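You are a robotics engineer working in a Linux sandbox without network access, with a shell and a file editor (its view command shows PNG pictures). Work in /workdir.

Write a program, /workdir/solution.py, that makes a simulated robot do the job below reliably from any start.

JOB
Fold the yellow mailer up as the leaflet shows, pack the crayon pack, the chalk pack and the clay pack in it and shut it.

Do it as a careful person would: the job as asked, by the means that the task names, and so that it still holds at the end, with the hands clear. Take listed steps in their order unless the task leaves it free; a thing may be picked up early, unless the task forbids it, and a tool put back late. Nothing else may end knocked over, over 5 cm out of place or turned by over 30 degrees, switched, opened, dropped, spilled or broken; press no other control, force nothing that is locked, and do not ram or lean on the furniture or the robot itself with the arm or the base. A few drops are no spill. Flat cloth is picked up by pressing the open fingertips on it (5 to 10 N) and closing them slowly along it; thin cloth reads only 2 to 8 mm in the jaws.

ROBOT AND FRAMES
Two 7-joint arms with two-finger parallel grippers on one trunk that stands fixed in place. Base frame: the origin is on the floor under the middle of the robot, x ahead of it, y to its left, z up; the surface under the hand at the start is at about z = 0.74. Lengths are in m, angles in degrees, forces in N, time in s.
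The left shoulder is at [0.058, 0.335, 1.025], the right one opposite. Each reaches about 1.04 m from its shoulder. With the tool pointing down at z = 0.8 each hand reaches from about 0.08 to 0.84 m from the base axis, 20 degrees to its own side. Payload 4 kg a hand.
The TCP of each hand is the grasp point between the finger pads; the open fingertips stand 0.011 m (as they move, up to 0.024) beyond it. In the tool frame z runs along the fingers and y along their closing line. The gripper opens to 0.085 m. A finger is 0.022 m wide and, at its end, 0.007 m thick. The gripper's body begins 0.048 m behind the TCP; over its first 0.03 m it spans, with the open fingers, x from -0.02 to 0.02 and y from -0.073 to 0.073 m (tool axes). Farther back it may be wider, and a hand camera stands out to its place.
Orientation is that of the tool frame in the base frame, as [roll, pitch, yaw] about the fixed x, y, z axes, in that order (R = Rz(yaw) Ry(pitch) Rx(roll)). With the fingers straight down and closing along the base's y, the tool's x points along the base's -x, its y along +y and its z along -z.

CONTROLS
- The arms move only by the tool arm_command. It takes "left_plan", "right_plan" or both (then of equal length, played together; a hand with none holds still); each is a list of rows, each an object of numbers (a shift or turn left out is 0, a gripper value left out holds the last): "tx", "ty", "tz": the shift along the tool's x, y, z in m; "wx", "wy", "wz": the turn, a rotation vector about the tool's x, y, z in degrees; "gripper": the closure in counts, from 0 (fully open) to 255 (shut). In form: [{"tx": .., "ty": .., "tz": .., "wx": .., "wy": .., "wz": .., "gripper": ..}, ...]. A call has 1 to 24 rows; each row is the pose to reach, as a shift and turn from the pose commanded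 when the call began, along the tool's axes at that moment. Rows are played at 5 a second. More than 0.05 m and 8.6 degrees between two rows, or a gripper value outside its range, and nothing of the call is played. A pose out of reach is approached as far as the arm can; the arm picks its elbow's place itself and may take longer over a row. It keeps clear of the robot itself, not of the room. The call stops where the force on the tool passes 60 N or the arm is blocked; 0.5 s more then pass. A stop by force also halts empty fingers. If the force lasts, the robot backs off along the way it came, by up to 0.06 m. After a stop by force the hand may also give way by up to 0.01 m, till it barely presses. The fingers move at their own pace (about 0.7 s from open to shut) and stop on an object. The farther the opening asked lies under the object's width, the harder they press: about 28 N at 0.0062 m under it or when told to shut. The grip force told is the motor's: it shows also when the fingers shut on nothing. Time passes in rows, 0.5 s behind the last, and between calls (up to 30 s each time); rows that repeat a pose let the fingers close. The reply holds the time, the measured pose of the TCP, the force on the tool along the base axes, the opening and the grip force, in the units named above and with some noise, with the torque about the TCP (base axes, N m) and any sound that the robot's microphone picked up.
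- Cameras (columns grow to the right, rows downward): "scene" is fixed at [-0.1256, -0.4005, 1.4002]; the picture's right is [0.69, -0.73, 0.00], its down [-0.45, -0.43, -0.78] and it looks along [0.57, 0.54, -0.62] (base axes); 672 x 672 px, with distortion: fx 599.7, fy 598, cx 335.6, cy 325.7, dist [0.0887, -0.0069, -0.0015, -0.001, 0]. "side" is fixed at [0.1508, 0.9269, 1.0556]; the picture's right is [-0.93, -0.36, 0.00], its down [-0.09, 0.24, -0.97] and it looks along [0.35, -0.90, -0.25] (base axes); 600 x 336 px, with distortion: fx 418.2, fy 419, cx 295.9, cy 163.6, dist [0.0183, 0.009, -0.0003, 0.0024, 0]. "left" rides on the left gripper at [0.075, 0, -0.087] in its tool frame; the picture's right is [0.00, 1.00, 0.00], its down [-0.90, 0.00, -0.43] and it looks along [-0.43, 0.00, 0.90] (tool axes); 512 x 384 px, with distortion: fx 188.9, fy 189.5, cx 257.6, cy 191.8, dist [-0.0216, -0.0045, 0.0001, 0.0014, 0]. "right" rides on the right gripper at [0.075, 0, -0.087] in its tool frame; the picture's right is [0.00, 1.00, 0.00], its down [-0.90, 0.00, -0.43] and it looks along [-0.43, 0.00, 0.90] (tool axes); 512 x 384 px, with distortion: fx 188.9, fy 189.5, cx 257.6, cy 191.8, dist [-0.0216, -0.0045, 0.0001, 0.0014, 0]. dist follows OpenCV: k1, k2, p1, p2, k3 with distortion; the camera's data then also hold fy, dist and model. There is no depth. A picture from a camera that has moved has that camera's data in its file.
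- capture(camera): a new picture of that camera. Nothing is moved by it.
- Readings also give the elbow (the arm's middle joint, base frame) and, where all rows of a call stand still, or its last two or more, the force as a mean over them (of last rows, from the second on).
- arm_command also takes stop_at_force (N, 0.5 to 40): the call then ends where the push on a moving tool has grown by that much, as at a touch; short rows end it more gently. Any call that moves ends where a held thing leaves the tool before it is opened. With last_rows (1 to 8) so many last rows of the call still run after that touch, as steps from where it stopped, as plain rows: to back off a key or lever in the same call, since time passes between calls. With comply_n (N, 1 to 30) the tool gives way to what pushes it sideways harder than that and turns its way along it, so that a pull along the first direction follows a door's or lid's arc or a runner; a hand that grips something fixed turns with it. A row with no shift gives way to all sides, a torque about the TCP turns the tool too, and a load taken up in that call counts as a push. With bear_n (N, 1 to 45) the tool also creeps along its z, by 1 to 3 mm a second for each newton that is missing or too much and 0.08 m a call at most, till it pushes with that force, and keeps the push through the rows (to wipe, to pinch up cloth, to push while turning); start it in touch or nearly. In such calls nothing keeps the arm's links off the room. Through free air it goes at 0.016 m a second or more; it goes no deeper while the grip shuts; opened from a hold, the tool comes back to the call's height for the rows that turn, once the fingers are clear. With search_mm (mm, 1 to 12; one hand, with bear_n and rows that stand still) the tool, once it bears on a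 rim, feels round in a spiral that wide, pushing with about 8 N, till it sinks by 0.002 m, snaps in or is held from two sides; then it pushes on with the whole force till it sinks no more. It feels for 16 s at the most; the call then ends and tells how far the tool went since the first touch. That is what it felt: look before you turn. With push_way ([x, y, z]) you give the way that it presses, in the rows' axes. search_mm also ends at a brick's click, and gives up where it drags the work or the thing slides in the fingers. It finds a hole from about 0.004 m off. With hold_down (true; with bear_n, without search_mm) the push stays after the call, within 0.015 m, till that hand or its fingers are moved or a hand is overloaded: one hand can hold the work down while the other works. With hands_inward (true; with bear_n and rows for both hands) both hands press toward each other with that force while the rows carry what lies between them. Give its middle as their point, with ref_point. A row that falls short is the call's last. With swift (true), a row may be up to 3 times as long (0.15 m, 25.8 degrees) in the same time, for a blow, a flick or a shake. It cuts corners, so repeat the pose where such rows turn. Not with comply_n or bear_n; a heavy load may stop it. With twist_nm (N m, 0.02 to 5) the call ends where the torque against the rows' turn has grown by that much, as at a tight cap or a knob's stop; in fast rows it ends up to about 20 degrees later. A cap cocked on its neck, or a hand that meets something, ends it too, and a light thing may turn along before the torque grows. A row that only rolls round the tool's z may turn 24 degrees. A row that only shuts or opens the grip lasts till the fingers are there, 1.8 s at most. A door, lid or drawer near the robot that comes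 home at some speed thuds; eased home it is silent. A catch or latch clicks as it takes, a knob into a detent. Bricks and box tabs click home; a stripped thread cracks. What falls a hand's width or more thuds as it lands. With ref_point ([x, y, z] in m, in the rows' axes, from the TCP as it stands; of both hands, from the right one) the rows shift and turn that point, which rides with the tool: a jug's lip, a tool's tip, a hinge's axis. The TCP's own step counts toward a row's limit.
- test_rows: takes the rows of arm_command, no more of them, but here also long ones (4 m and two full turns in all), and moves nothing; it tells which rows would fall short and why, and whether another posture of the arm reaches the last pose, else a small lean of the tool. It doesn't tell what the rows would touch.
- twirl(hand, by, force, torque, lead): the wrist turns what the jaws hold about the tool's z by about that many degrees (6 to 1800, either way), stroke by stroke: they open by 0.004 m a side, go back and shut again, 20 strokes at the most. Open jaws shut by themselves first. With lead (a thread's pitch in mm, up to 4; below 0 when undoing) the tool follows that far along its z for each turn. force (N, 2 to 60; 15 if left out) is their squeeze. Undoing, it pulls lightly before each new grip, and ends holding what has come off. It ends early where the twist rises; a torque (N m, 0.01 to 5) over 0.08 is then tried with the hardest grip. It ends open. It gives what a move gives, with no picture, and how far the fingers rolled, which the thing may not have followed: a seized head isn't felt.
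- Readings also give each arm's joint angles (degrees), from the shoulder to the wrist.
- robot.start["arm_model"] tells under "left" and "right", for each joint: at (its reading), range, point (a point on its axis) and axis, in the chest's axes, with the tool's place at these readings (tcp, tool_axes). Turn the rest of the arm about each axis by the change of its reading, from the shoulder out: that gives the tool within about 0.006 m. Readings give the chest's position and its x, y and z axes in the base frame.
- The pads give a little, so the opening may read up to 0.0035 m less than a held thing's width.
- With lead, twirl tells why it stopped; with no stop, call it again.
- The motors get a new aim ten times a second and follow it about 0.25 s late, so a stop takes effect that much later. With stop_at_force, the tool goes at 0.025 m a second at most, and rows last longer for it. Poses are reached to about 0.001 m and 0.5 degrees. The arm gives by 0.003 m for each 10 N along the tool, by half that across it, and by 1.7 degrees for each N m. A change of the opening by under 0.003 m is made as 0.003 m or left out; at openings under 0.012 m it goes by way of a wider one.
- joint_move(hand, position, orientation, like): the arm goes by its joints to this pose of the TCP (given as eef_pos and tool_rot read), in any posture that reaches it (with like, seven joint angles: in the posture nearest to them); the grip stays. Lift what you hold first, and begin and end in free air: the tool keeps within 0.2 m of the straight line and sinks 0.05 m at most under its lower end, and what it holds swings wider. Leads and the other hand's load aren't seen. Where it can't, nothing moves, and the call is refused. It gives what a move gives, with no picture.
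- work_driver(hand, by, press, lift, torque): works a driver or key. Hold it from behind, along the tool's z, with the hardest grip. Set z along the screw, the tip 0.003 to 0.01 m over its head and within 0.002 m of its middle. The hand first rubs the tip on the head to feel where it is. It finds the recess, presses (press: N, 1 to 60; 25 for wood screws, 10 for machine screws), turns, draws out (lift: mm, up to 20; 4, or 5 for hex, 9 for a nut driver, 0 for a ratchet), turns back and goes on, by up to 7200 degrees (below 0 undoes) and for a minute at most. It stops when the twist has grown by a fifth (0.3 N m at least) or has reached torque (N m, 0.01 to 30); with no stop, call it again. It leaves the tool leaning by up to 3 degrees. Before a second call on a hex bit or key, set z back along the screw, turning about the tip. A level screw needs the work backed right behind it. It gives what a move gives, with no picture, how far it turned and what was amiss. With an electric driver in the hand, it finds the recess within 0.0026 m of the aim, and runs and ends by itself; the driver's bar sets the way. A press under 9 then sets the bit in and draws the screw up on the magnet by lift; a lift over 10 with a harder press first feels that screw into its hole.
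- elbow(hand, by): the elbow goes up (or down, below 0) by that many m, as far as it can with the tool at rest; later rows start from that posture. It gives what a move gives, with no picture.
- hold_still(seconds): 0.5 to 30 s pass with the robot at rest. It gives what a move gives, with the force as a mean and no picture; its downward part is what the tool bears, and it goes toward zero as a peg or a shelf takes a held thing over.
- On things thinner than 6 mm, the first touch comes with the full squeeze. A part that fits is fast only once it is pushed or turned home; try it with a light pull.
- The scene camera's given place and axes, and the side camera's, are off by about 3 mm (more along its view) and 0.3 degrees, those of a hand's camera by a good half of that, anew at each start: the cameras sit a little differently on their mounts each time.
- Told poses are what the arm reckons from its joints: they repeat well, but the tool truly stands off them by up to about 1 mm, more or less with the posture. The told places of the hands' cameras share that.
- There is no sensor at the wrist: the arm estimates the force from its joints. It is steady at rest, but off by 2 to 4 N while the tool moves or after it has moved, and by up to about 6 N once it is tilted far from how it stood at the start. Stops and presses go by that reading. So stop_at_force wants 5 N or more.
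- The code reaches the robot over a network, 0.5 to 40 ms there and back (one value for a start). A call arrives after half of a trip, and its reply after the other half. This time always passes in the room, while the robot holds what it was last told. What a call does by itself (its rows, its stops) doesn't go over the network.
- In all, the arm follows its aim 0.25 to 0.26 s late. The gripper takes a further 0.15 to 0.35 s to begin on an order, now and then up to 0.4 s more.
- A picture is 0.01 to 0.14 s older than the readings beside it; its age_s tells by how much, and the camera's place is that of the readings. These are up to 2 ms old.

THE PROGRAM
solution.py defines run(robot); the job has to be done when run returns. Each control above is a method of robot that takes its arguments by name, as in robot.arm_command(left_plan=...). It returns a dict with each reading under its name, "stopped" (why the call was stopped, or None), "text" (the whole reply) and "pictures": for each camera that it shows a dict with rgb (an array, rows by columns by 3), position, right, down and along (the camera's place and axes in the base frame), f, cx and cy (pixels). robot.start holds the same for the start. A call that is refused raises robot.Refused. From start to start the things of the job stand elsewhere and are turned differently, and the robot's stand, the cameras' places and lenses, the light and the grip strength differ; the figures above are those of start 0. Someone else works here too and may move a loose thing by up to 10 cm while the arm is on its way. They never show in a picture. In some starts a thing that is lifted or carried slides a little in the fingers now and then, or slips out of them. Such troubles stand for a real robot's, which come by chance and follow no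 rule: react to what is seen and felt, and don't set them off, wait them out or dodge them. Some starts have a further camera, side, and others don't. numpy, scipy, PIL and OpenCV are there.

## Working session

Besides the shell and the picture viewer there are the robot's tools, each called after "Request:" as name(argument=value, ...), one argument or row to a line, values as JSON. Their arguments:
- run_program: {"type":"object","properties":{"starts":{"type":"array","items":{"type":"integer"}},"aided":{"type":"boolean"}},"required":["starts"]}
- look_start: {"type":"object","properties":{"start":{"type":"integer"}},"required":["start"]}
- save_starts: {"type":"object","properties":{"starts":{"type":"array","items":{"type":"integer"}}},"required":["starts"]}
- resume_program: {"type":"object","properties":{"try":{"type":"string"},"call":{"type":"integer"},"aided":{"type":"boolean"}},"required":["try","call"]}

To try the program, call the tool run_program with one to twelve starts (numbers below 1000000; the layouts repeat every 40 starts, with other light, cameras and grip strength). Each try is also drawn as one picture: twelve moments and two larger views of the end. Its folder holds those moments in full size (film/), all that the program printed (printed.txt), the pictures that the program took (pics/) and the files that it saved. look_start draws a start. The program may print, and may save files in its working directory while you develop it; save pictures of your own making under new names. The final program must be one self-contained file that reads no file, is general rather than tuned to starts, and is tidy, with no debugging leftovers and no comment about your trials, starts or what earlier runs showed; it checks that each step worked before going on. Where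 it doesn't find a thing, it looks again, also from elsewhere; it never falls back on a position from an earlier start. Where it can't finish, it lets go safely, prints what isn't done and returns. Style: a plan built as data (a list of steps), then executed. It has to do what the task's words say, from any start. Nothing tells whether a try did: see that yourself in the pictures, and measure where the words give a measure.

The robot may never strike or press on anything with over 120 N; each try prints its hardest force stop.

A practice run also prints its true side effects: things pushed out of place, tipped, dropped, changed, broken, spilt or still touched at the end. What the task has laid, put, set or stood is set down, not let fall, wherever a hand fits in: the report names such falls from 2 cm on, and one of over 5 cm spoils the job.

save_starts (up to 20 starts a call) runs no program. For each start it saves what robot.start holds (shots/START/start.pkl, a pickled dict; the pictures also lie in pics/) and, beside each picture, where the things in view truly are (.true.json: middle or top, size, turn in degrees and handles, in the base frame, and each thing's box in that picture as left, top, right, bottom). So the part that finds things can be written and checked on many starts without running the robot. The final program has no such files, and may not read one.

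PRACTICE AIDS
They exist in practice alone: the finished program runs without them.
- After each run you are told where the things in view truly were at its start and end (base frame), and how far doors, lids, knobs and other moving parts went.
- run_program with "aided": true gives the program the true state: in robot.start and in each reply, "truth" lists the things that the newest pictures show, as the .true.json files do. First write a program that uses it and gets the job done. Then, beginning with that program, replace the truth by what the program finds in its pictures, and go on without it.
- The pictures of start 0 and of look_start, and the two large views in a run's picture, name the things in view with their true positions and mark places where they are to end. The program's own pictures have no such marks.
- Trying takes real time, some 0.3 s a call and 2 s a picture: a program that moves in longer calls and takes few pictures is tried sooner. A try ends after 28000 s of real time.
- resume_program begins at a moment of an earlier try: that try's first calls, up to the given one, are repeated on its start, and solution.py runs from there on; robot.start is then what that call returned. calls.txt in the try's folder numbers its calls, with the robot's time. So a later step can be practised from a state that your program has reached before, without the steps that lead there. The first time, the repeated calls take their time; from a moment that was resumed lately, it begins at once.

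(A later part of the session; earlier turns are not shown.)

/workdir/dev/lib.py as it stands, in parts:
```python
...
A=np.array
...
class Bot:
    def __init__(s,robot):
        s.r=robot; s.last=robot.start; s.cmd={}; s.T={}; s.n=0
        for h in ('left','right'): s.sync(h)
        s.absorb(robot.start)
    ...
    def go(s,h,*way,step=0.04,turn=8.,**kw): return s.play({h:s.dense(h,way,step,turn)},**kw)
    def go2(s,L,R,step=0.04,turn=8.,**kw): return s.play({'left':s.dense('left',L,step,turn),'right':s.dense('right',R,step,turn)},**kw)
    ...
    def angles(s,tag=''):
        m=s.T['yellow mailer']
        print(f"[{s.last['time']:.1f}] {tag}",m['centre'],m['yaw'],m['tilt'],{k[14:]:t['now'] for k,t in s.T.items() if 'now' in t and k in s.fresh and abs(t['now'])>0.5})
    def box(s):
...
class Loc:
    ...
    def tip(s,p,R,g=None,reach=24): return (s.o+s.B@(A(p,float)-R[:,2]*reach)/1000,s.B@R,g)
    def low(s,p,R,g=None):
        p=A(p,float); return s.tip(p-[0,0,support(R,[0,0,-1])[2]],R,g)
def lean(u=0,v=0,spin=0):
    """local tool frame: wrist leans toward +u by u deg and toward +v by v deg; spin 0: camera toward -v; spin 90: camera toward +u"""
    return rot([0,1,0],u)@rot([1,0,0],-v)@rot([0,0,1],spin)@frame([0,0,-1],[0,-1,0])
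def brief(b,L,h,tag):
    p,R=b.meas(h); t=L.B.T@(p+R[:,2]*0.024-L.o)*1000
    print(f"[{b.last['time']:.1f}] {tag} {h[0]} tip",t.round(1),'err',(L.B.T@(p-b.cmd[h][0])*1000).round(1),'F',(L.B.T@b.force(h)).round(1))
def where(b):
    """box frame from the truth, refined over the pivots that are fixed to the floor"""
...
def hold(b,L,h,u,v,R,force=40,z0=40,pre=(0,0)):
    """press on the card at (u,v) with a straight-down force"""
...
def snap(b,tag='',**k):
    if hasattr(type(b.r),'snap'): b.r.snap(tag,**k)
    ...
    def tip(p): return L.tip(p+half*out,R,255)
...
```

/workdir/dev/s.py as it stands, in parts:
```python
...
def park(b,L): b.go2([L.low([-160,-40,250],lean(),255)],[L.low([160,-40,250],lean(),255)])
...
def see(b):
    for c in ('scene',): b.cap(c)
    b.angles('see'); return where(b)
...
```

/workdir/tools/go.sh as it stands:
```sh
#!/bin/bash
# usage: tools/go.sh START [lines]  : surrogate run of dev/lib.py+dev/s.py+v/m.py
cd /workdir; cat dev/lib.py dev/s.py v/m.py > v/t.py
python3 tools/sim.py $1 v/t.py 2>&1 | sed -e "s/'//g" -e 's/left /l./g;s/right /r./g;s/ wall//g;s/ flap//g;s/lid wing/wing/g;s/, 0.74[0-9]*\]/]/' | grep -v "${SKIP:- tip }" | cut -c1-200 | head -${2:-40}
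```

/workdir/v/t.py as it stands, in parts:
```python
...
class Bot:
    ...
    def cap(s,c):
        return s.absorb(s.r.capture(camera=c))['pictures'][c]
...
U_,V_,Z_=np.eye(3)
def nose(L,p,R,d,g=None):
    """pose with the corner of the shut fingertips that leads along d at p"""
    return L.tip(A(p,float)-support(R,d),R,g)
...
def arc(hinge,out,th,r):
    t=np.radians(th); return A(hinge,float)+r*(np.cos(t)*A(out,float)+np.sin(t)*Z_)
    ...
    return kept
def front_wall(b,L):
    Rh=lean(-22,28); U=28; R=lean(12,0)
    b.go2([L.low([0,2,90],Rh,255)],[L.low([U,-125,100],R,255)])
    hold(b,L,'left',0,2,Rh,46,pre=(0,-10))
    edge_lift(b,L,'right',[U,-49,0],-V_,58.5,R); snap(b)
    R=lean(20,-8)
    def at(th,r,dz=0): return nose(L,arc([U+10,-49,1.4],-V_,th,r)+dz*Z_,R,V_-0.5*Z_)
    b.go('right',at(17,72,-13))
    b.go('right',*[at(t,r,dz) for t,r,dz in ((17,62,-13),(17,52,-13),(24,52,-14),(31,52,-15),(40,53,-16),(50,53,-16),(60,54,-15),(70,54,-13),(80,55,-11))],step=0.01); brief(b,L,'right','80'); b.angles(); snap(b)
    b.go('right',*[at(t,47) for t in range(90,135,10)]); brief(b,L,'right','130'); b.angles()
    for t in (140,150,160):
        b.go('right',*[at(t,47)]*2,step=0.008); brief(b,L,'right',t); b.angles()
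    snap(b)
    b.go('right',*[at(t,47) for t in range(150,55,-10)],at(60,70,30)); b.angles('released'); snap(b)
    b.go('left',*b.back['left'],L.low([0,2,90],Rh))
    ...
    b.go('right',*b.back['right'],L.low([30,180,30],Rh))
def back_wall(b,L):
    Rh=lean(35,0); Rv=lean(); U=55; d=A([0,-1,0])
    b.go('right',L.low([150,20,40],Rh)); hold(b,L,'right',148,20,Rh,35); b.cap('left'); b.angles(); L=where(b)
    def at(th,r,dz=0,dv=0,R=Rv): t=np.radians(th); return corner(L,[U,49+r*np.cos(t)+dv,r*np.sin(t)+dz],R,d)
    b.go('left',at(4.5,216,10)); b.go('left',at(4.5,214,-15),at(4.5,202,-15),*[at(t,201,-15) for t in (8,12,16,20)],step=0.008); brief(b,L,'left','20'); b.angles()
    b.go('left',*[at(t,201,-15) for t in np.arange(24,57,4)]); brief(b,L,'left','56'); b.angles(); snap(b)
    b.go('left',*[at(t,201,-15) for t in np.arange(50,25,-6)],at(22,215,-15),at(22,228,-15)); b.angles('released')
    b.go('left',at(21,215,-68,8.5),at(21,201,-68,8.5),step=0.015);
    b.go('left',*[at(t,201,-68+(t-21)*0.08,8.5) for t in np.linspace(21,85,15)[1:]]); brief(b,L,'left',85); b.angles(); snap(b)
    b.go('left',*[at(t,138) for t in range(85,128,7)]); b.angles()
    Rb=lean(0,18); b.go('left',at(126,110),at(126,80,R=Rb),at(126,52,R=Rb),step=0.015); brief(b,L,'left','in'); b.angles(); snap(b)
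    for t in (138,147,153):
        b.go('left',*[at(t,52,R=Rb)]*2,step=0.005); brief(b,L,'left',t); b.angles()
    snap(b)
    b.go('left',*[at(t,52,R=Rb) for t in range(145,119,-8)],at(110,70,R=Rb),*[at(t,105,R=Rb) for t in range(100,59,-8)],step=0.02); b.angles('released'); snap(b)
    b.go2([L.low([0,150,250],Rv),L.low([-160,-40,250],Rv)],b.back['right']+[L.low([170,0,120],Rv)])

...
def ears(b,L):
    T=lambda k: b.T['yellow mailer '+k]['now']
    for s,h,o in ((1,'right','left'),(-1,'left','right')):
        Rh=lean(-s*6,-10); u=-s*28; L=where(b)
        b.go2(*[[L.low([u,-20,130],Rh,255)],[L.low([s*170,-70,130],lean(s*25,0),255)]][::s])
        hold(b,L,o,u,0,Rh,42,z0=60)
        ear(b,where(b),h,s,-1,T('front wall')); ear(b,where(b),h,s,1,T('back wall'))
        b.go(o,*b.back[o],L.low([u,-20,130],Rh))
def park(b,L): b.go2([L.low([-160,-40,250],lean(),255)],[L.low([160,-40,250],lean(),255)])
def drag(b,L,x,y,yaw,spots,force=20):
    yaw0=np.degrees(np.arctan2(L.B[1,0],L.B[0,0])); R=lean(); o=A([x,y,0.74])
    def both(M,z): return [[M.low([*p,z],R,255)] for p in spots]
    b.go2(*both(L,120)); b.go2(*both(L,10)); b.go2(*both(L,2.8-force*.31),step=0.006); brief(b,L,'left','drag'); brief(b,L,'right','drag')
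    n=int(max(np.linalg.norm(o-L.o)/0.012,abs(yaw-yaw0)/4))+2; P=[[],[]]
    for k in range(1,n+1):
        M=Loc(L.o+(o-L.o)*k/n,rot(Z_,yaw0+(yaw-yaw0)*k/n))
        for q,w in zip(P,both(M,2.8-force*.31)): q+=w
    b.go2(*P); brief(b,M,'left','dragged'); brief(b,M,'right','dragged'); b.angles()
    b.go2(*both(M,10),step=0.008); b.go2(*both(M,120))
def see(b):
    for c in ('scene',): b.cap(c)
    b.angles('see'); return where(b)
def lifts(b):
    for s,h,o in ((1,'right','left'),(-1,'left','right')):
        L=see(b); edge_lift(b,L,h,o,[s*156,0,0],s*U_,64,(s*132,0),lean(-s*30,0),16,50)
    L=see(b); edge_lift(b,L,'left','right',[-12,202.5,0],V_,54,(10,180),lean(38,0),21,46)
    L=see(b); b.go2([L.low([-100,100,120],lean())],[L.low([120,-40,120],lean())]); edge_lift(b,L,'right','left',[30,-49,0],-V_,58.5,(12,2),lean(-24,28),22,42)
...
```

```bash
cd /workdir; python3 - <<'EOF'
s=open('dev/s.py').read()
s+='''def grip(w): return float(np.clip(255*(1-w/85.2),0,255))
def floor_hold(b,L,s,force=36):
    """the hand that is not on side s holds the floor"""
    o='left' if s>0 else 'right'; Rh=lean(-s*6,-10); u=-s*30
    b.go2(*[[L.low([u,-35,130],Rh,255)],[L.low([s*190,-50,150],lean(s*20,0),255)]][::s])
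    hold(b,L,o,u,-14,Rh,force,z0=60)
    return lambda: b.go(o,*b.back[o],L.low([u,-35,130],Rh))
def walls_up(b,L,s,h):
    R=lean(s*20,0)
    b.go(h,L.tip([s*100,-120,110],R),L.tip([s*68,-115,38],R)); b.go(h,L.tip([s*68,-57,38],R),step=0.015); b.angles('front in')
    b.go(h,L.tip([s*68,-78,38],R),step=0.004); b.go(h,L.tip([s*68,-90,100],R),L.tip([s*190,-50,170],R)); b.angles('front')
    b.go(h,L.tip([s*215,60,170],R),L.tip([s*205,165,150],R),L.tip([s*115,165,115],R)); snap(b,'',views=((-20,20),))
    b.go(h,L.tip([s*115,55,115],R),step=0.02); b.angles('back in'); snap(b,'',views=((-20,20),))
    b.go(h,L.tip([s*115,100,115],R),step=0.008); b.go(h,L.tip([s*215,100,140],R),L.tip([s*215,0,150],R)); b.angles('back')
def side(b,L,s,h):
    def pose(u,z,lam,w,back=0):
        """the inner finger's pad edge at (u,z)"""
        t=np.radians(lam); return L.tip([s*(u+w/2*np.cos(t)),0,z-w/2*np.sin(t)],lean(s*lam,0),grip(w))
    def P(th,al,r):
        t,a=np.radians([th,al]); return A([93.4+66*np.cos(t)+r*np.cos(a),1.4+66*np.sin(t)+r*np.sin(a)])
    lam=32; V=dict(views=((-90,8),),span=330)
    way=[pose(240,60,lam,0),pose(236,6,lam,0)]; b.go(h,*way)
    way=[pose(*(P(th,th+ps,57.5)+[9,-17]),lam,0) for th,ps in ((0,24),(2,32),(6,36),(12,38),(19,40),(26,40),(33,40),(40,40))]
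    b.go(h,*way,step=0.012); brief(b,L,h,40); b.angles(); snap(b,40,**V)
    way=[pose(*(P(th,th+40,r)+[9,0]),lam,w) for th,r,w in ((50,38,0),(60,34,10),(70,30,20),(80,28,30),(92,26,30))]
    b.go(h,*way,step=0.012); brief(b,L,h,90); b.angles(); snap(b,90,**V)
    way=[pose(u,z,l,30) for u,z,l in ((72,82,32),(68,74,32),(68,66,30))]
    b.go(h,*way,step=0.008); brief(b,L,h,180); b.angles(); snap(b,180,**V)
    way=[pose(95-30*np.cos(np.radians(l)),z,l,30) for z,l in ((58,26),(50,20),(42,13),(34,6),(26,0))]
    b.go(h,*way,step=0.008); brief(b,L,h,'down'); b.angles(); snap(b,'down',**V)
    b.go(h,*[pose(75,26,0,20)]*3); b.angles(); r=b.go(h,*[pose(90,26,0,0)]*6); brief(b,L,h,'shut'); b.angles(); snap(b,'shut',**V); print(b.last[h+'_opening'],[l for l in r['text'].split('\\n') if not l.startswith(('left_','right_','chest'))])
    b.go(h,*[pose(77,26,0,26)]*4); b.angles('open'); b.go(h,pose(77,100,0,26),pose(170,150,15,0)); b.angles('off')
def sides(b):
    for s,h in ((1,'right'),(-1,'left')):
        L=see(b); off=floor_hold(b,L,s)
        if s>0: walls_up(b,L,s,h)
        side(b,where(b),s,h); off()
'''
open('dev/s.py','w').write(s)
EOF
cat > v/m.py <<'EOF'
SIM=dict(box=(0.43,0.22,-95),fold={'front wall':68,'back wall':68,'tuck flap':20,'ear':84,'inner wall':18})
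def run(robot):
    b=Bot(robot); park(b,where(b)); sides(b); see(b)
EOF
sed -i 's/^    def angles(s,tag=.*/    def angles(s,tag="",skip=getattr(np,"SKIP",())):/' dev/lib.py
sed -i "s/if 'now' in t and k in s.fresh and abs(t\['now'\])>0.5})/if 'now' in t and k in s.fresh and abs(t['now']-s.shown.get(k,0))>1.5}); s.shown.update({k:t['now'] for k,t in s.T.items() if 'now' in t and k in s.fresh and abs(t['now']-s.shown.get(k,0))>1.5})/; s/s.cmd={}; s.T={}; s.n=0/s.cmd={}; s.T={}; s.n=0; s.shown={}/" dev/lib.py
tools/go.sh 0 70
```

```text
[2.1] see [0.4299, 0.22] -95.0 0.0 {front: 68.0, back: 67.9, tuck: 20.0, r.front ear: 84.0, r.back ear: 84.0, r.inner: 18.0, l.front ear: 84.0, l.back ear: 84.0, l.inner: 18.0}
[8.2] front in [0.4299, 0.2202] -94.9 0.0 {front: 92.2, back: 74.0}
[11.2] front [0.4299, 0.2204] -94.9 0.0 {front: 73.7}
   ## call 11 [] {r:wedge>r.wing: 1.9}
[14.8] back in [0.4298, 0.2205] -95.0 0.1 {back: 91.8, lid: 1.8}
   ## call 12 [] {r:wedge>r.wing: 1.6}
[17.8] back [0.4297, 0.2206] -95.0 0.1 {back: 74.0, lid: 0.2}
   ## call 15 [] {r:wedge>r.inner: 1.9}
[22.6]  [0.4296, 0.2208] -95.1 0.1 {r.outer: 29.2, r.wall top: 10.5, r.inner: 41.3}
   ## call 16 [] {r:wedge>r.inner: 1.5}
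[24.3]  [0.4295, 0.2209] -95.1 0.1 {r.front ear: 88.7, r.back ear: 88.7, r.outer: 88.6, r.wall top: 7.0, r.inner: 31.0}
[25.6]  [0.4295, 0.2209] -95.1 0.0 {back: 71.7, r.front ear: 97.5, r.back ear: 96.7, r.outer: 92.2, r.wall top: 34.1, r.inner: 44.0}
[26.9]  [0.4283, 0.2205] -95.8 0.1 {front: 71.9, r.front ear: 90.3, r.back ear: 90.2, r.outer: 88.9, r.wall top: 58.9, r.inner: 91.2}
[27.8]  [0.4277, 0.2202] -96.2 0.0 {r.wall top: 54.9, r.inner: 106.8}
[29.3]  [0.4277, 0.22] -96.1 0.0 {r.wall top: 48.5, r.inner: 122.6}
0.013629994424297204 []
[30.4] open [0.4273, 0.2197] -96.3 0.1 {back: 70.0, r.wall top: 51.4, r.inner: 107.9}
[31.7] off [0.4274, 0.2198] -96.4 0.1 {back: 73.8, r.front ear: 87.6, r.back ear: 87.9, r.outer: 45.4, r.wall top: 31.0, r.inner: 64.1}
[33.2] see [0.4275, 0.2197] -96.4 0.0 {}
   ## call 27 [] {r:link>r.inner: 1.3}
   ## call 28 [] {r:link>r.inner: 0.8}
   ## call 29 [] {r:link>r.inner: 1.3, l:wedge>l.inner: 1.6}
[41.5]  [0.4272, 0.2197] -96.0 0.0 {r.outer: 36.1, l.outer: 29.5, l.wall top: 10.8, l.inner: 41.5}
   ## call 30 [] {l:wedge>l.inner: 2.6, r:link>r.inner: 0.3}
[43.2]  [0.4271, 0.2197] -96.0 0.0 {r.outer: 38.8, r.wall top: 28.2, r.inner: 60.5, l.front ear: 89.0, l.back ear: 89.0, l.outer: 89.4, l.wall top: 6.4, l.inner: 30.2}
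   ## call 31 [] {r:link>r.inner: 0.3}
[44.5]  [0.427, 0.2198] -95.9 0.1 {front: 70.0, back: 71.8, l.front ear: 97.5, l.back ear: 98.7, l.outer: 93.0, l.wall top: 33.8, l.inner: 43.9}
   ## call 32 [] {r:link>r.inner: 0.8}
[45.8]  [0.4243, 0.2215] -94.2 0.0 {back: 68.8, r.outer: 41.3, r.inner: 58.4, l.front ear: 94.0, l.back ear: 93.9, l.outer: 90.3, l.wall top: 63.8, l.inner: 85.2}
[46.7]  [0.4236, 0.2217] -93.7 0.0 {l.front ear: 92.3, l.back ear: 92.2, l.wall top: 60.3, l.inner: 102.8}
[48.2]  [0.4254, 0.2202] -95.0 0.0 {l.front ear: 89.0, l.back ear: 88.9, l.wall top: 62.6, l.inner: 116.8}
0.009078568500343338 []
   ## call 35 [] {r:link>r.inner: 0.4}
[49.3] open [0.423, 0.2218] -93.3 0.1 {l.outer: 88.6, l.wall top: 58.3, l.inner: 101.0}
   ## call 36 [] {r:link>r.inner: 0.3}
[50.6] off [0.423, 0.2218] -93.3 0.2 {back: 72.1, l.outer: 45.9, l.wall top: 33.0, l.inner: 61.0}
   ## call 37 [] {r:link>r.inner: 0.4}
[52.1] see [0.4233, 0.2205] -92.9 0.0 {}
sim 38 calls 52 s; real 13 hardest 33
```

View /workdir/v/s.png

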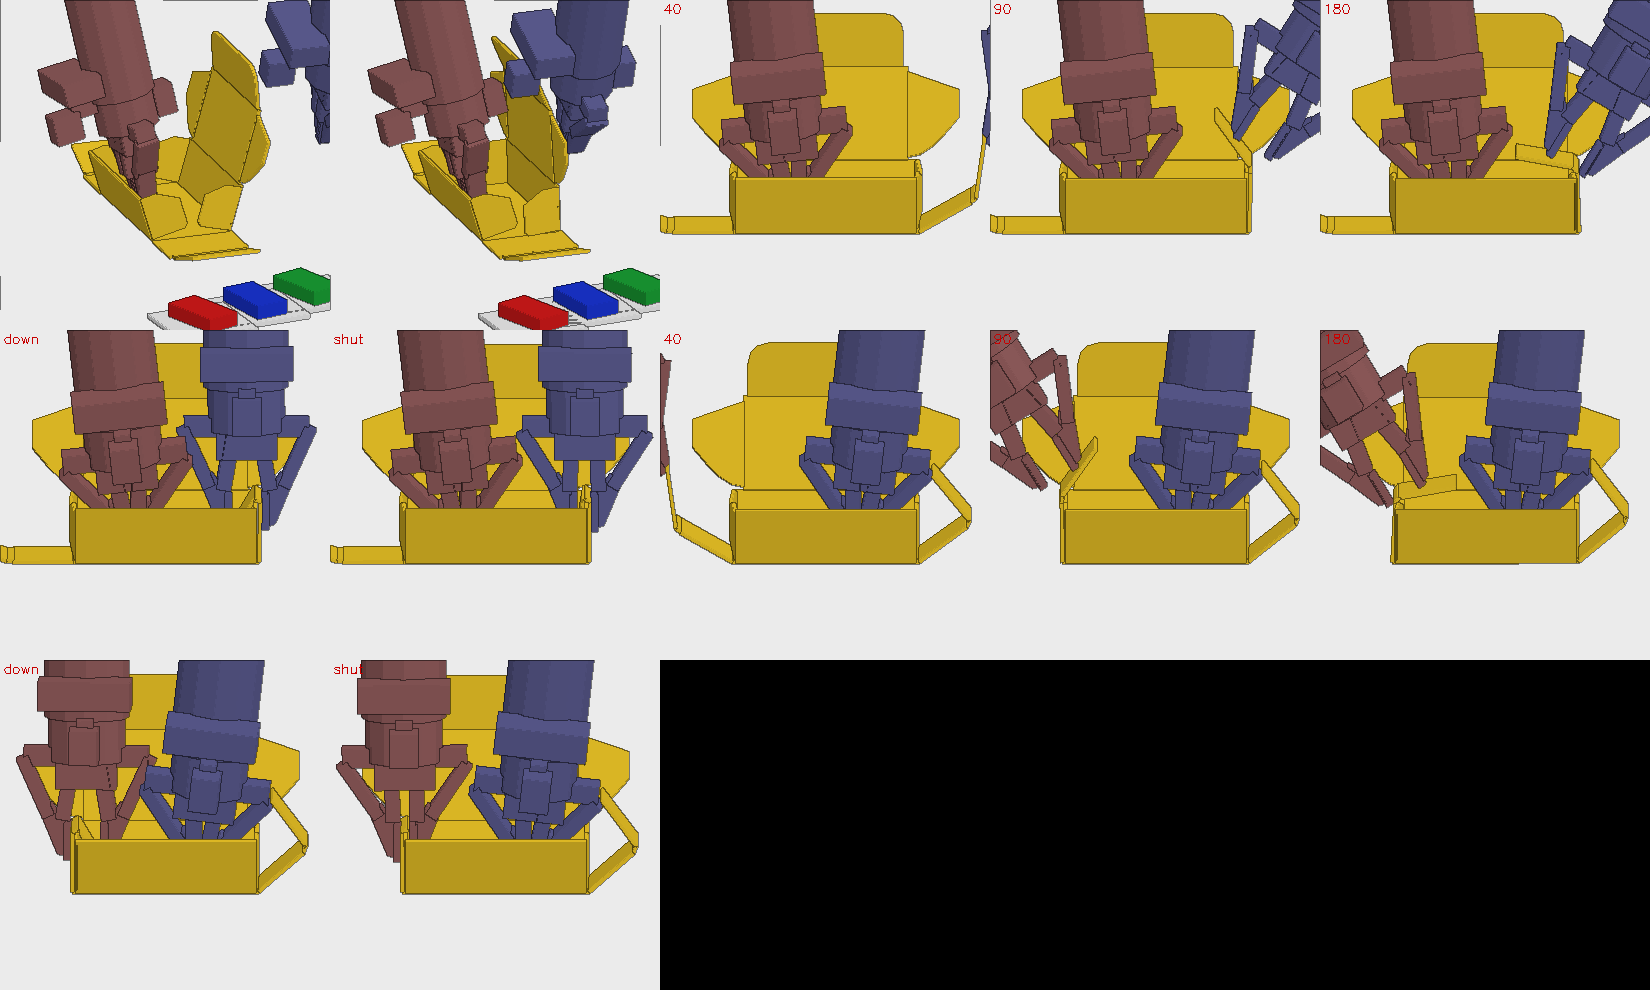

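```bash
cd /workdir; python3 - <<'EOF'
s=open('dev/s.py').read()
a=s.index('def front_wall'); c=s.index('def back_wall')
s=s[:a]+'''def front_wall(b,L):
    Rh=lean(-22,28); U=40; R=lean(20,-8)
    b.go2([L.low([12,2,60],Rh,255)],[L.low([U,-135,70],R,255)])
    hold(b,L,'left',12,2,Rh,40,z0=10,pre=(0,-4))
    def at(th,r,dz=0): return nose(L,arc([U,-49,1.4],-V_,th,r)+dz*Z_,R,V_-0.5*Z_)
    b.go('right',at(17,72,-13))
    b.go('right',*[at(t,r,dz) for t,r,dz in ((17,62,-13),(17,52,-13),(24,52,-14),(31,52,-15),(40,53,-16),(50,53,-16),(60,54,-15),(70,54,-13),(80,55,-11))],step=0.01); brief(b,L,'right','80'); b.angles()
    b.go('right',*[at(t,47) for t in (90,100,110,120,130,140,148,155,160,160)]); brief(b,L,'right',160); b.angles()
    b.go('right',*[at(t,47) for t in range(150,55,-10)],at(60,70,30)); b.angles('released')
    b.go('left',*b.back['left'],L.low([12,2,90],Rh))
    b.go2([L.low([-40,120,120],lean())],[L.low([130,-90,130],lean(20,0)),L.low([160,0,130],lean(35,0))])
'''+s[c:]
s=s.replace("b.go('left',at(4.5,216,10));","b.go('left',at(4.5,216,100),at(4.5,216,10));")
s=s.replace("def drag(b,L,x,y,yaw,spots,force=20):","def drag(b,L,x,y,yaw,spots,force=14,R=lean()):").replace("; R=lean(); o=A([x,y,0.74])","; o=A([x,y,0.74]); o=L.o+1.15*(o-L.o); yaw=yaw0+1.2*(yaw-yaw0)")
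s=s.replace("(s*132,0),lean(-s*30,0),16,50)","(s*132,0),lean(-s*30,0),16,48)").replace("[s*156,0,0],s*U_,64","[s*156,0,0],s*U_,60.7")
s=s.replace("def see(b):\n    for c in ('scene',): b.cap(c)","def see(b):\n    for c in CAMS: b.cap(c)")
s+="CAMS=('scene',)\n"
open('dev/s.py','w').write(s)
EOF
cat > v/m.py <<'EOF'
def run(robot):
    b=Bot(robot); L=see(b); drag(b,L,L.o[0],0.22,-95,((-60,170),(125,0))); lifts(b)
    front_wall(b,see(b)); back_wall(b,see(b))
    drag(b,see(b),0.43,0.22,-95,((-135,0),(135,0)),R=lean(0,-8)); L=see(b); park(b,L); ears(b,L); see(b)
EOF
SKIP=' tip \|wedge>.*ear' tools/go.sh 34 300 | grep -E '##|see|sim|Error|released'; cp v/t.py solution.py
```

```text
[0.2] see [0.352, 0.158] -92.0 0.0 {}
[7.2] see [0.3521, 0.2254] -95.5 0.0 {}
   ## call 22 [] {r:wedge>r.inner: 5.2}
   ## call 23 [] {r:wedge>r.inner: 2.5}
[23.1] released [0.3521, 0.2253] -95.5 0.0 {r.inner: 14.3}
[23.1] see [0.3521, 0.2253] -95.5 0.0 {}
   ## call 40 [] {l:wedge>l.inner: 2.6}
   ## call 41 [] {l:wedge>l.inner: 2.5}
[39.4] released [0.3521, 0.2254] -95.5 0.0 {l.inner: 14.3}
[39.4] see [0.3521, 0.2254] -95.5 0.0 {}
[57.0] released [0.3523, 0.2237] -95.0 0.0 {tuck: 17.9}
[57.0] see [0.3523, 0.2237] -95.0 0.0 {}
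[73.7] released [0.352, 0.2237] -94.9 0.0 {front: 15.5}
[73.7] see [0.352, 0.2237] -94.9 0.0 {}
[85.2] released [0.3518, 0.2239] -94.9 0.0 {front: 73.6, r.front ear: -0.1, l.front ear: -0.1}
[87.8] see [0.3518, 0.2239] -94.9 0.0 {}
   ## call 99 [] {r:wedge>r.inner: 1.2}
[99.5] released [0.35, 0.2237] -94.3 0.0 {back: 12.9, lid: -0.4, tuck: 18.7}
   ## call 100 [] {r:wedge>r.inner: 1.8, l:link>tuck: 8.0}
   ## call 101 [] {l:link>tuck: 8.1, r:wedge>r.inner: 5.8}
   ## call 102 [] {l:link>tuck: 2.9, r:wedge>r.inner: 2.5}
   ## call 103 [] {r:wedge>r.inner: 5.9}
   ## call 104 [] {r:wedge>r.inner: 5.8}
   ## call 105 [] {r:wedge>r.inner: 5.0}
   ## call 106 [] {r:wedge>r.inner: 1.2}
   ## call 107 [] {r:wedge>r.inner: 3.3, l:link>lid: 0.4}
[113.3] released [0.3447, 0.2236] -92.2 0.0 {front: 70.9, back: 71.8, r.back ear: -0.1, l.back ear: -0.1}
[116.0] see [0.3447, 0.2236] -92.2 0.0 {}
   ## call 111 [l.near limit j4] {}
   ## call 112 [l.near limit j4] {}
[122.6] see [0.4348, 0.2202] -95.6 0.0 {}
[136.6] released [0.4366, 0.2181] -96.5 0.1 {front: 58.3, r.front ear: 97.7}
[145.7] released [0.439, 0.2181] -95.7 0.2 {back: 69.5, r.back ear: 96.2}
[159.4] released [0.451, 0.2041] -114.3 0.0 {front: 55.3}
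   ## call 141 [l.UNREACHABLE j6, l.near limit j7] {}
[168.7] released [0.4503, 0.2048] -114.2 0.0 {l.back ear: 97.8}
[170.2] see [0.4494, 0.2073] -114.3 0.0 {back: 55.9}
sim 147 calls 170 s; real 44 hardest 52
```

```bash
cd /workdir; wc -l dev/*.py v/m.py tools/*
```

```text
   32 dev/ab.py
   18 dev/blank.py
   36 dev/c.py
   19 dev/e1.py
   18 dev/e2.py
   19 dev/e3.py
   30 dev/kin.py
  148 dev/lib.py
    2 dev/main.py
  110 dev/s.py
   29 dev/shape.py
    7 dev/x.py
    4 v/m.py
   34 tools/avg.py
   24 tools/common.py
   46 tools/dry.py
   13 tools/fing.py
    4 tools/go.sh
   25 tools/grip.py
    7 tools/lay.py
   11 tools/maps.py
   13 tools/mont.py
   21 tools/reach.py
  171 tools/sim.py
  841 total
```

```bash
cd /workdir; cat dev/lib.py
```

```text
import time, json, pickle
import numpy as np, cv2
from scipy.spatial.transform import Rotation as Rot, Slerp
from PIL import Image
np.set_printoptions(precision=4, suppress=True, linewidth=200)
A=np.array
def unit(v): v=A(v,float); return v/np.linalg.norm(v)
def rot(axis,deg): return Rot.from_rotvec(unit(axis)*np.radians(deg)).as_matrix()
def frame(z,x):
    z=unit(z); x=A(x,float); x=unit(x-z*(x@z)); return np.stack([x,np.cross(z,x),z],1)
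DOWN=np.diag([-1.,1,-1])
class Bot:
    def __init__(s,robot):
        s.r=robot; s.last=robot.start; s.cmd={}; s.T={}; s.n=0; s.shown={}
        for h in ('left','right'): s.sync(h)
        s.absorb(robot.start)
    def absorb(s,rep):
        s.last={**s.last,**rep}
        tr=rep.get('truth')
        if tr:
            for t in (tr['things'] if isinstance(tr,dict) else tr): s.T[t['name']]=t
            s.fresh=[t['name'] for t in (tr['things'] if isinstance(tr,dict) else tr)]
        return rep
    def meas(s,h): return A(s.last[h+'_eef_pos'],float),Rot.from_euler('xyz',s.last[h+'_tool_rot'],degrees=True).as_matrix()
    def force(s,h): return A(s.last[h+'_ft_force'],float)
    def sync(s,h): s.cmd[h]=s.meas(h)
    def rows(s,h,poses):
        p0,R0=s.cmd[h]; out=[]
        for p,R,g in poses:
            t=R0.T@(p-p0); w=np.degrees(Rot.from_matrix(R0.T@R).as_rotvec())
            row=dict(tx=t[0],ty=t[1],tz=t[2],wx=w[0],wy=w[1],wz=w[2]); row={k:float(v) for k,v in row.items()}
            if g is not None: row['gripper']=float(g)
            out.append(row)
        return out
    def play(s,plans,**kw):
        n=max(len(v) for v in plans.values())
        plans={h:v+[v[-1]]*(n-len(v)) for h,v in plans.items()}
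        for i in range(0,n,20):
            part={h:v[i:i+20] for h,v in plans.items()}
            rep=s.absorb(s.r.arm_command(**{h+'_plan':s.rows(h,v) for h,v in part.items()},**kw))
            for h,v in part.items(): s.cmd[h]=v[-1][:2]
            for h in part:
                if np.linalg.norm(s.meas(h)[0]-s.cmd[h][0])>0.015+0.0008*np.linalg.norm(s.force(h)) and not rep['stopped']:
                    raise RuntimeError('short '+h+' '+' | '.join(l for l in rep['text'].split('\n') if not l.startswith(('left_e','right_e','chest','left_ft','right_ft'))))
            if rep['stopped']:
                print('STOP',rep['stopped'])
                for h in part: s.sync(h)
                break
        return rep
    def dense(s,h,way,step=0.04,turn=8.):
        p0,R0=s.cmd[h]; out=[]
        for w in way:
            p,R=A(w[0],float),w[1]; g=w[2] if len(w)>2 else None
            rv=Rot.from_matrix(R0.T@R).as_rotvec()
            n=max(1,int(np.ceil(max(np.linalg.norm(p-p0)/step,np.degrees(np.linalg.norm(rv))/turn)-1e-6)))
            for k in range(1,n+1): out.append((p0+(p-p0)*k/n,R0@Rot.from_rotvec(rv*k/n).as_matrix(),g))
            p0,R0=p,R
        return out
    def go(s,h,*way,step=0.04,turn=8.,**kw): return s.play({h:s.dense(h,way,step,turn)},**kw)
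    def go2(s,L,R,step=0.04,turn=8.,**kw): return s.play({'left':s.dense('left',L,step,turn),'right':s.dense('right',R,step,turn)},**kw)
    def cap(s,c):
        return s.absorb(s.r.capture(camera=c))['pictures'][c]
    def show(s,tag,h=None):
        for k in ([h] if h else ['left','right']):
            p,R=s.meas(k); print(f"[{s.last['time']:.1f}] {tag} {k}: p",p,'err',(p-s.cmd[k][0])*1000,'F',s.force(k),'open',s.last[k+'_opening'],'q',s.last[k+'_joint angles'])
    def angles(s,tag="",skip=getattr(np,"SKIP",())):
        m=s.T['yellow mailer']
        print(f"[{s.last['time']:.1f}] {tag}",m['centre'],m['yaw'],m['tilt'],{k[14:]:t['now'] for k,t in s.T.items() if 'now' in t and k in s.fresh and abs(t['now']-s.shown.get(k,0))>1.5}); s.shown.update({k:t['now'] for k,t in s.T.items() if 'now' in t and k in s.fresh and abs(t['now']-s.shown.get(k,0))>1.5})
    def box(s):
        m=s.T['yellow mailer']; return A([m['centre'][0],m['centre'][1],0.74]),rot([0,0,1],m['yaw'])
def support(R,d,half=(11,7)):
    """offset (mm) from the tip's middle to the tip's farthest point along d"""
    d=A(d,float); o=np.zeros(3)
    for k in (0,1):
        c=R[:,k]@d
        if abs(c)>1e-3: o+=np.sign(c)*half[k]*R[:,k]
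    return o
class Loc:
    def __init__(s,o,B): s.o=o; s.B=B
    def tip(s,p,R,g=None,reach=24): return (s.o+s.B@(A(p,float)-R[:,2]*reach)/1000,s.B@R,g)
    def low(s,p,R,g=None):
        p=A(p,float); return s.tip(p-[0,0,support(R,[0,0,-1])[2]],R,g)
def lean(u=0,v=0,spin=0):
    """local tool frame: wrist leans toward +u by u deg and toward +v by v deg; spin 0: camera toward -v; spin 90: camera toward +u"""
    return rot([0,1,0],u)@rot([1,0,0],-v)@rot([0,0,1],spin)@frame([0,0,-1],[0,-1,0])
def brief(b,L,h,tag):
    p,R=b.meas(h); t=L.B.T@(p+R[:,2]*0.024-L.o)*1000
    print(f"[{b.last['time']:.1f}] {tag} {h[0]} tip",t.round(1),'err',(L.B.T@(p-b.cmd[h][0])*1000).round(1),'F',(L.B.T@b.force(h)).round(1))
def where(b):
    """box frame from the truth, refined over the pivots that are fixed to the floor"""
    m=b.T['yellow mailer']; P=[[0,0]]; Q=[m['centre'][:2]]
    K={'back wall':(0,49),'front wall':(0,-49),'right outer wall':(93.4,0),'left outer wall':(-93.4,0)}
    for k,p in K.items():
        if 'yellow mailer '+k in b.fresh: P.append(p); Q.append(b.T['yellow mailer '+k]['pivot'][:2])
    P=A(P)/1000; Q=A(Q); B=rot([0,0,1],m['yaw'])
    c=(Q-P@B[:2,:2].T).mean(0)
    return Loc(A([c[0],c[1],0.74]),B)
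def press(b,L,h,u,v,R,force=35,z0=40):
    b.go(h,L.low([u,v,z0],R,255),L.low([u,v,10],R))
    b.go(h,*[L.low([u,v,2.7-force/3.1],R)]*2,step=0.005); brief(b,L,h,'hold')
def corner(L,p,R,d,g=None):
    """pose with the tip's edge that faces d at p"""
    return L.tip(A(p,float)-11*np.sign(R[:,0]@d)*R[:,0],R,g)
def give(R,F): return R@(A([.72,.72,.31])*(R.T@A(F,float)))
def hold(b,L,h,u,v,R,force=40,z0=40,pre=(0,0)):
    """press on the card at (u,v) with a straight-down force"""
    want=A([pre[0],pre[1],-force],float); p=A([u,v,3.5])
    b.go(h,L.low([u,v,z0],R,255),L.low(p+[0,0,4],R))
    f0=L.B.T@b.force(h); off=give(R,want)
    b.go(h,L.low(p,R),L.low(p+off,R),L.low(p+off,R),step=0.008)
    miss=want+(L.B.T@b.force(h)-f0)
    if np.linalg.norm(miss)>5: off=off+give(R,miss); b.go(h,*[L.low(p+off,R)]*2)
    brief(b,L,h,'hold'); b.back=getattr(b,'back',{}); b.back[h]=[L.low(p,R),L.low(p+[0,0,8],R)]
def snap(b,tag='',**k):
    if hasattr(type(b.r),'snap'): b.r.snap(tag,**k)
U_,V_,Z_=np.eye(3)
def nose(L,p,R,d,g=None):
    """pose with the corner of the shut fingertips that leads along d at p"""
    return L.tip(A(p,float)-support(R,d),R,g)
def tipat(b,L,h):
    p,R=b.meas(h); return L.B.T@(p+R[:,2]*0.024-L.o)*1000
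def arc(hinge,out,th,r):
    t=np.radians(th); return A(hinge,float)+r*(np.cos(t)*A(out,float)+np.sin(t)*Z_)
def edge_lift(b,L,h,o,hinge,out,r,spot,Rh,N=22,to=42):
    """hand o holds the card down at spot; hand h lifts a flat flap by friction on its edge; True if the finger kept it"""
    out=A(out,float); R=lean(); half=11 if out[1] else 7; H=A(hinge,float)
    def e(th): return arc([0,0,0],out,th,1)
    def tip(p): return L.tip(p+half*out,R,255)
    def both(a,c,**k): return b.go2(*((a,c) if h=='left' else (c,a)),**k)
    p=H+r*out
    both([tip(p+8*out+60*Z_)],[L.low([*spot,60],Rh,255)])
    b.go(h,tip(p+8*out+10*Z_)); hold(b,L,o,*spot,Rh,44,z0=10); f0=L.B.T@b.force(h); held=b.cmd[o]
    brace=(held[0]+L.B@give(Rh,0.45*N*out)/1000,held[1])
    def felt(th): return (L.B.T@b.force(h)-f0)@e(th)
    down=(3+6*max(0,out[1]))*Z_
    b.go(h,tip(p+8*out-1.5*Z_),tip(p-2*Z_),step=0.006)
    p=p+give(R,-N*out)-down
    b.play({h:b.dense(h,[tip(p)],0.004),o:b.dense(o,[brace],0.004*0.45)}); b.go(h,tip(p)); brief(b,L,h,f'edge N {felt(0):.1f}')
    th=0; kept=True
    while th<to-3 and kept:
        step=min(6 if th<16 else 12,to-th); fix=np.clip(0.6*(N-felt(th)),-4,4)
        way=[p+r*(e(t)-e(th))+give(R,-N*(e(t)-e(th))-fix*e(t)) for t in np.linspace(th,th+step,int(np.ceil(step/3))+1)[1:]]
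        b.go(h,*map(tip,way)); p=way[-1]; q=tipat(b,L,h)-half*out-H; th=max(0,np.degrees(np.arctan2(q[2],q@out)))
        kept=felt(th)>N/3; print(f"   th {th:.1f} r {np.linalg.norm(q):.1f} N {felt(th):.1f} T {-felt(th+90):.1f}",{k[14:]:t['now'] for k,t in b.T.items() if abs(t.get('now',0))>0.5 and k in b.fresh})
    q=H+q
    b.play({h:b.dense(h,[tip(q)],0.006),o:b.dense(o,[held],0.003)})
    b.go(h,tip(q+8*out-3*Z_),tip(H+(r+14)*out+(q[2]-6)*Z_+8*Z_*(not kept)),tip(H+(r+14)*out+70*Z_),step=0.02); b.go(o,*b.back[o],L.low([*spot,60],Rh)); b.angles('released')
    return kept
```

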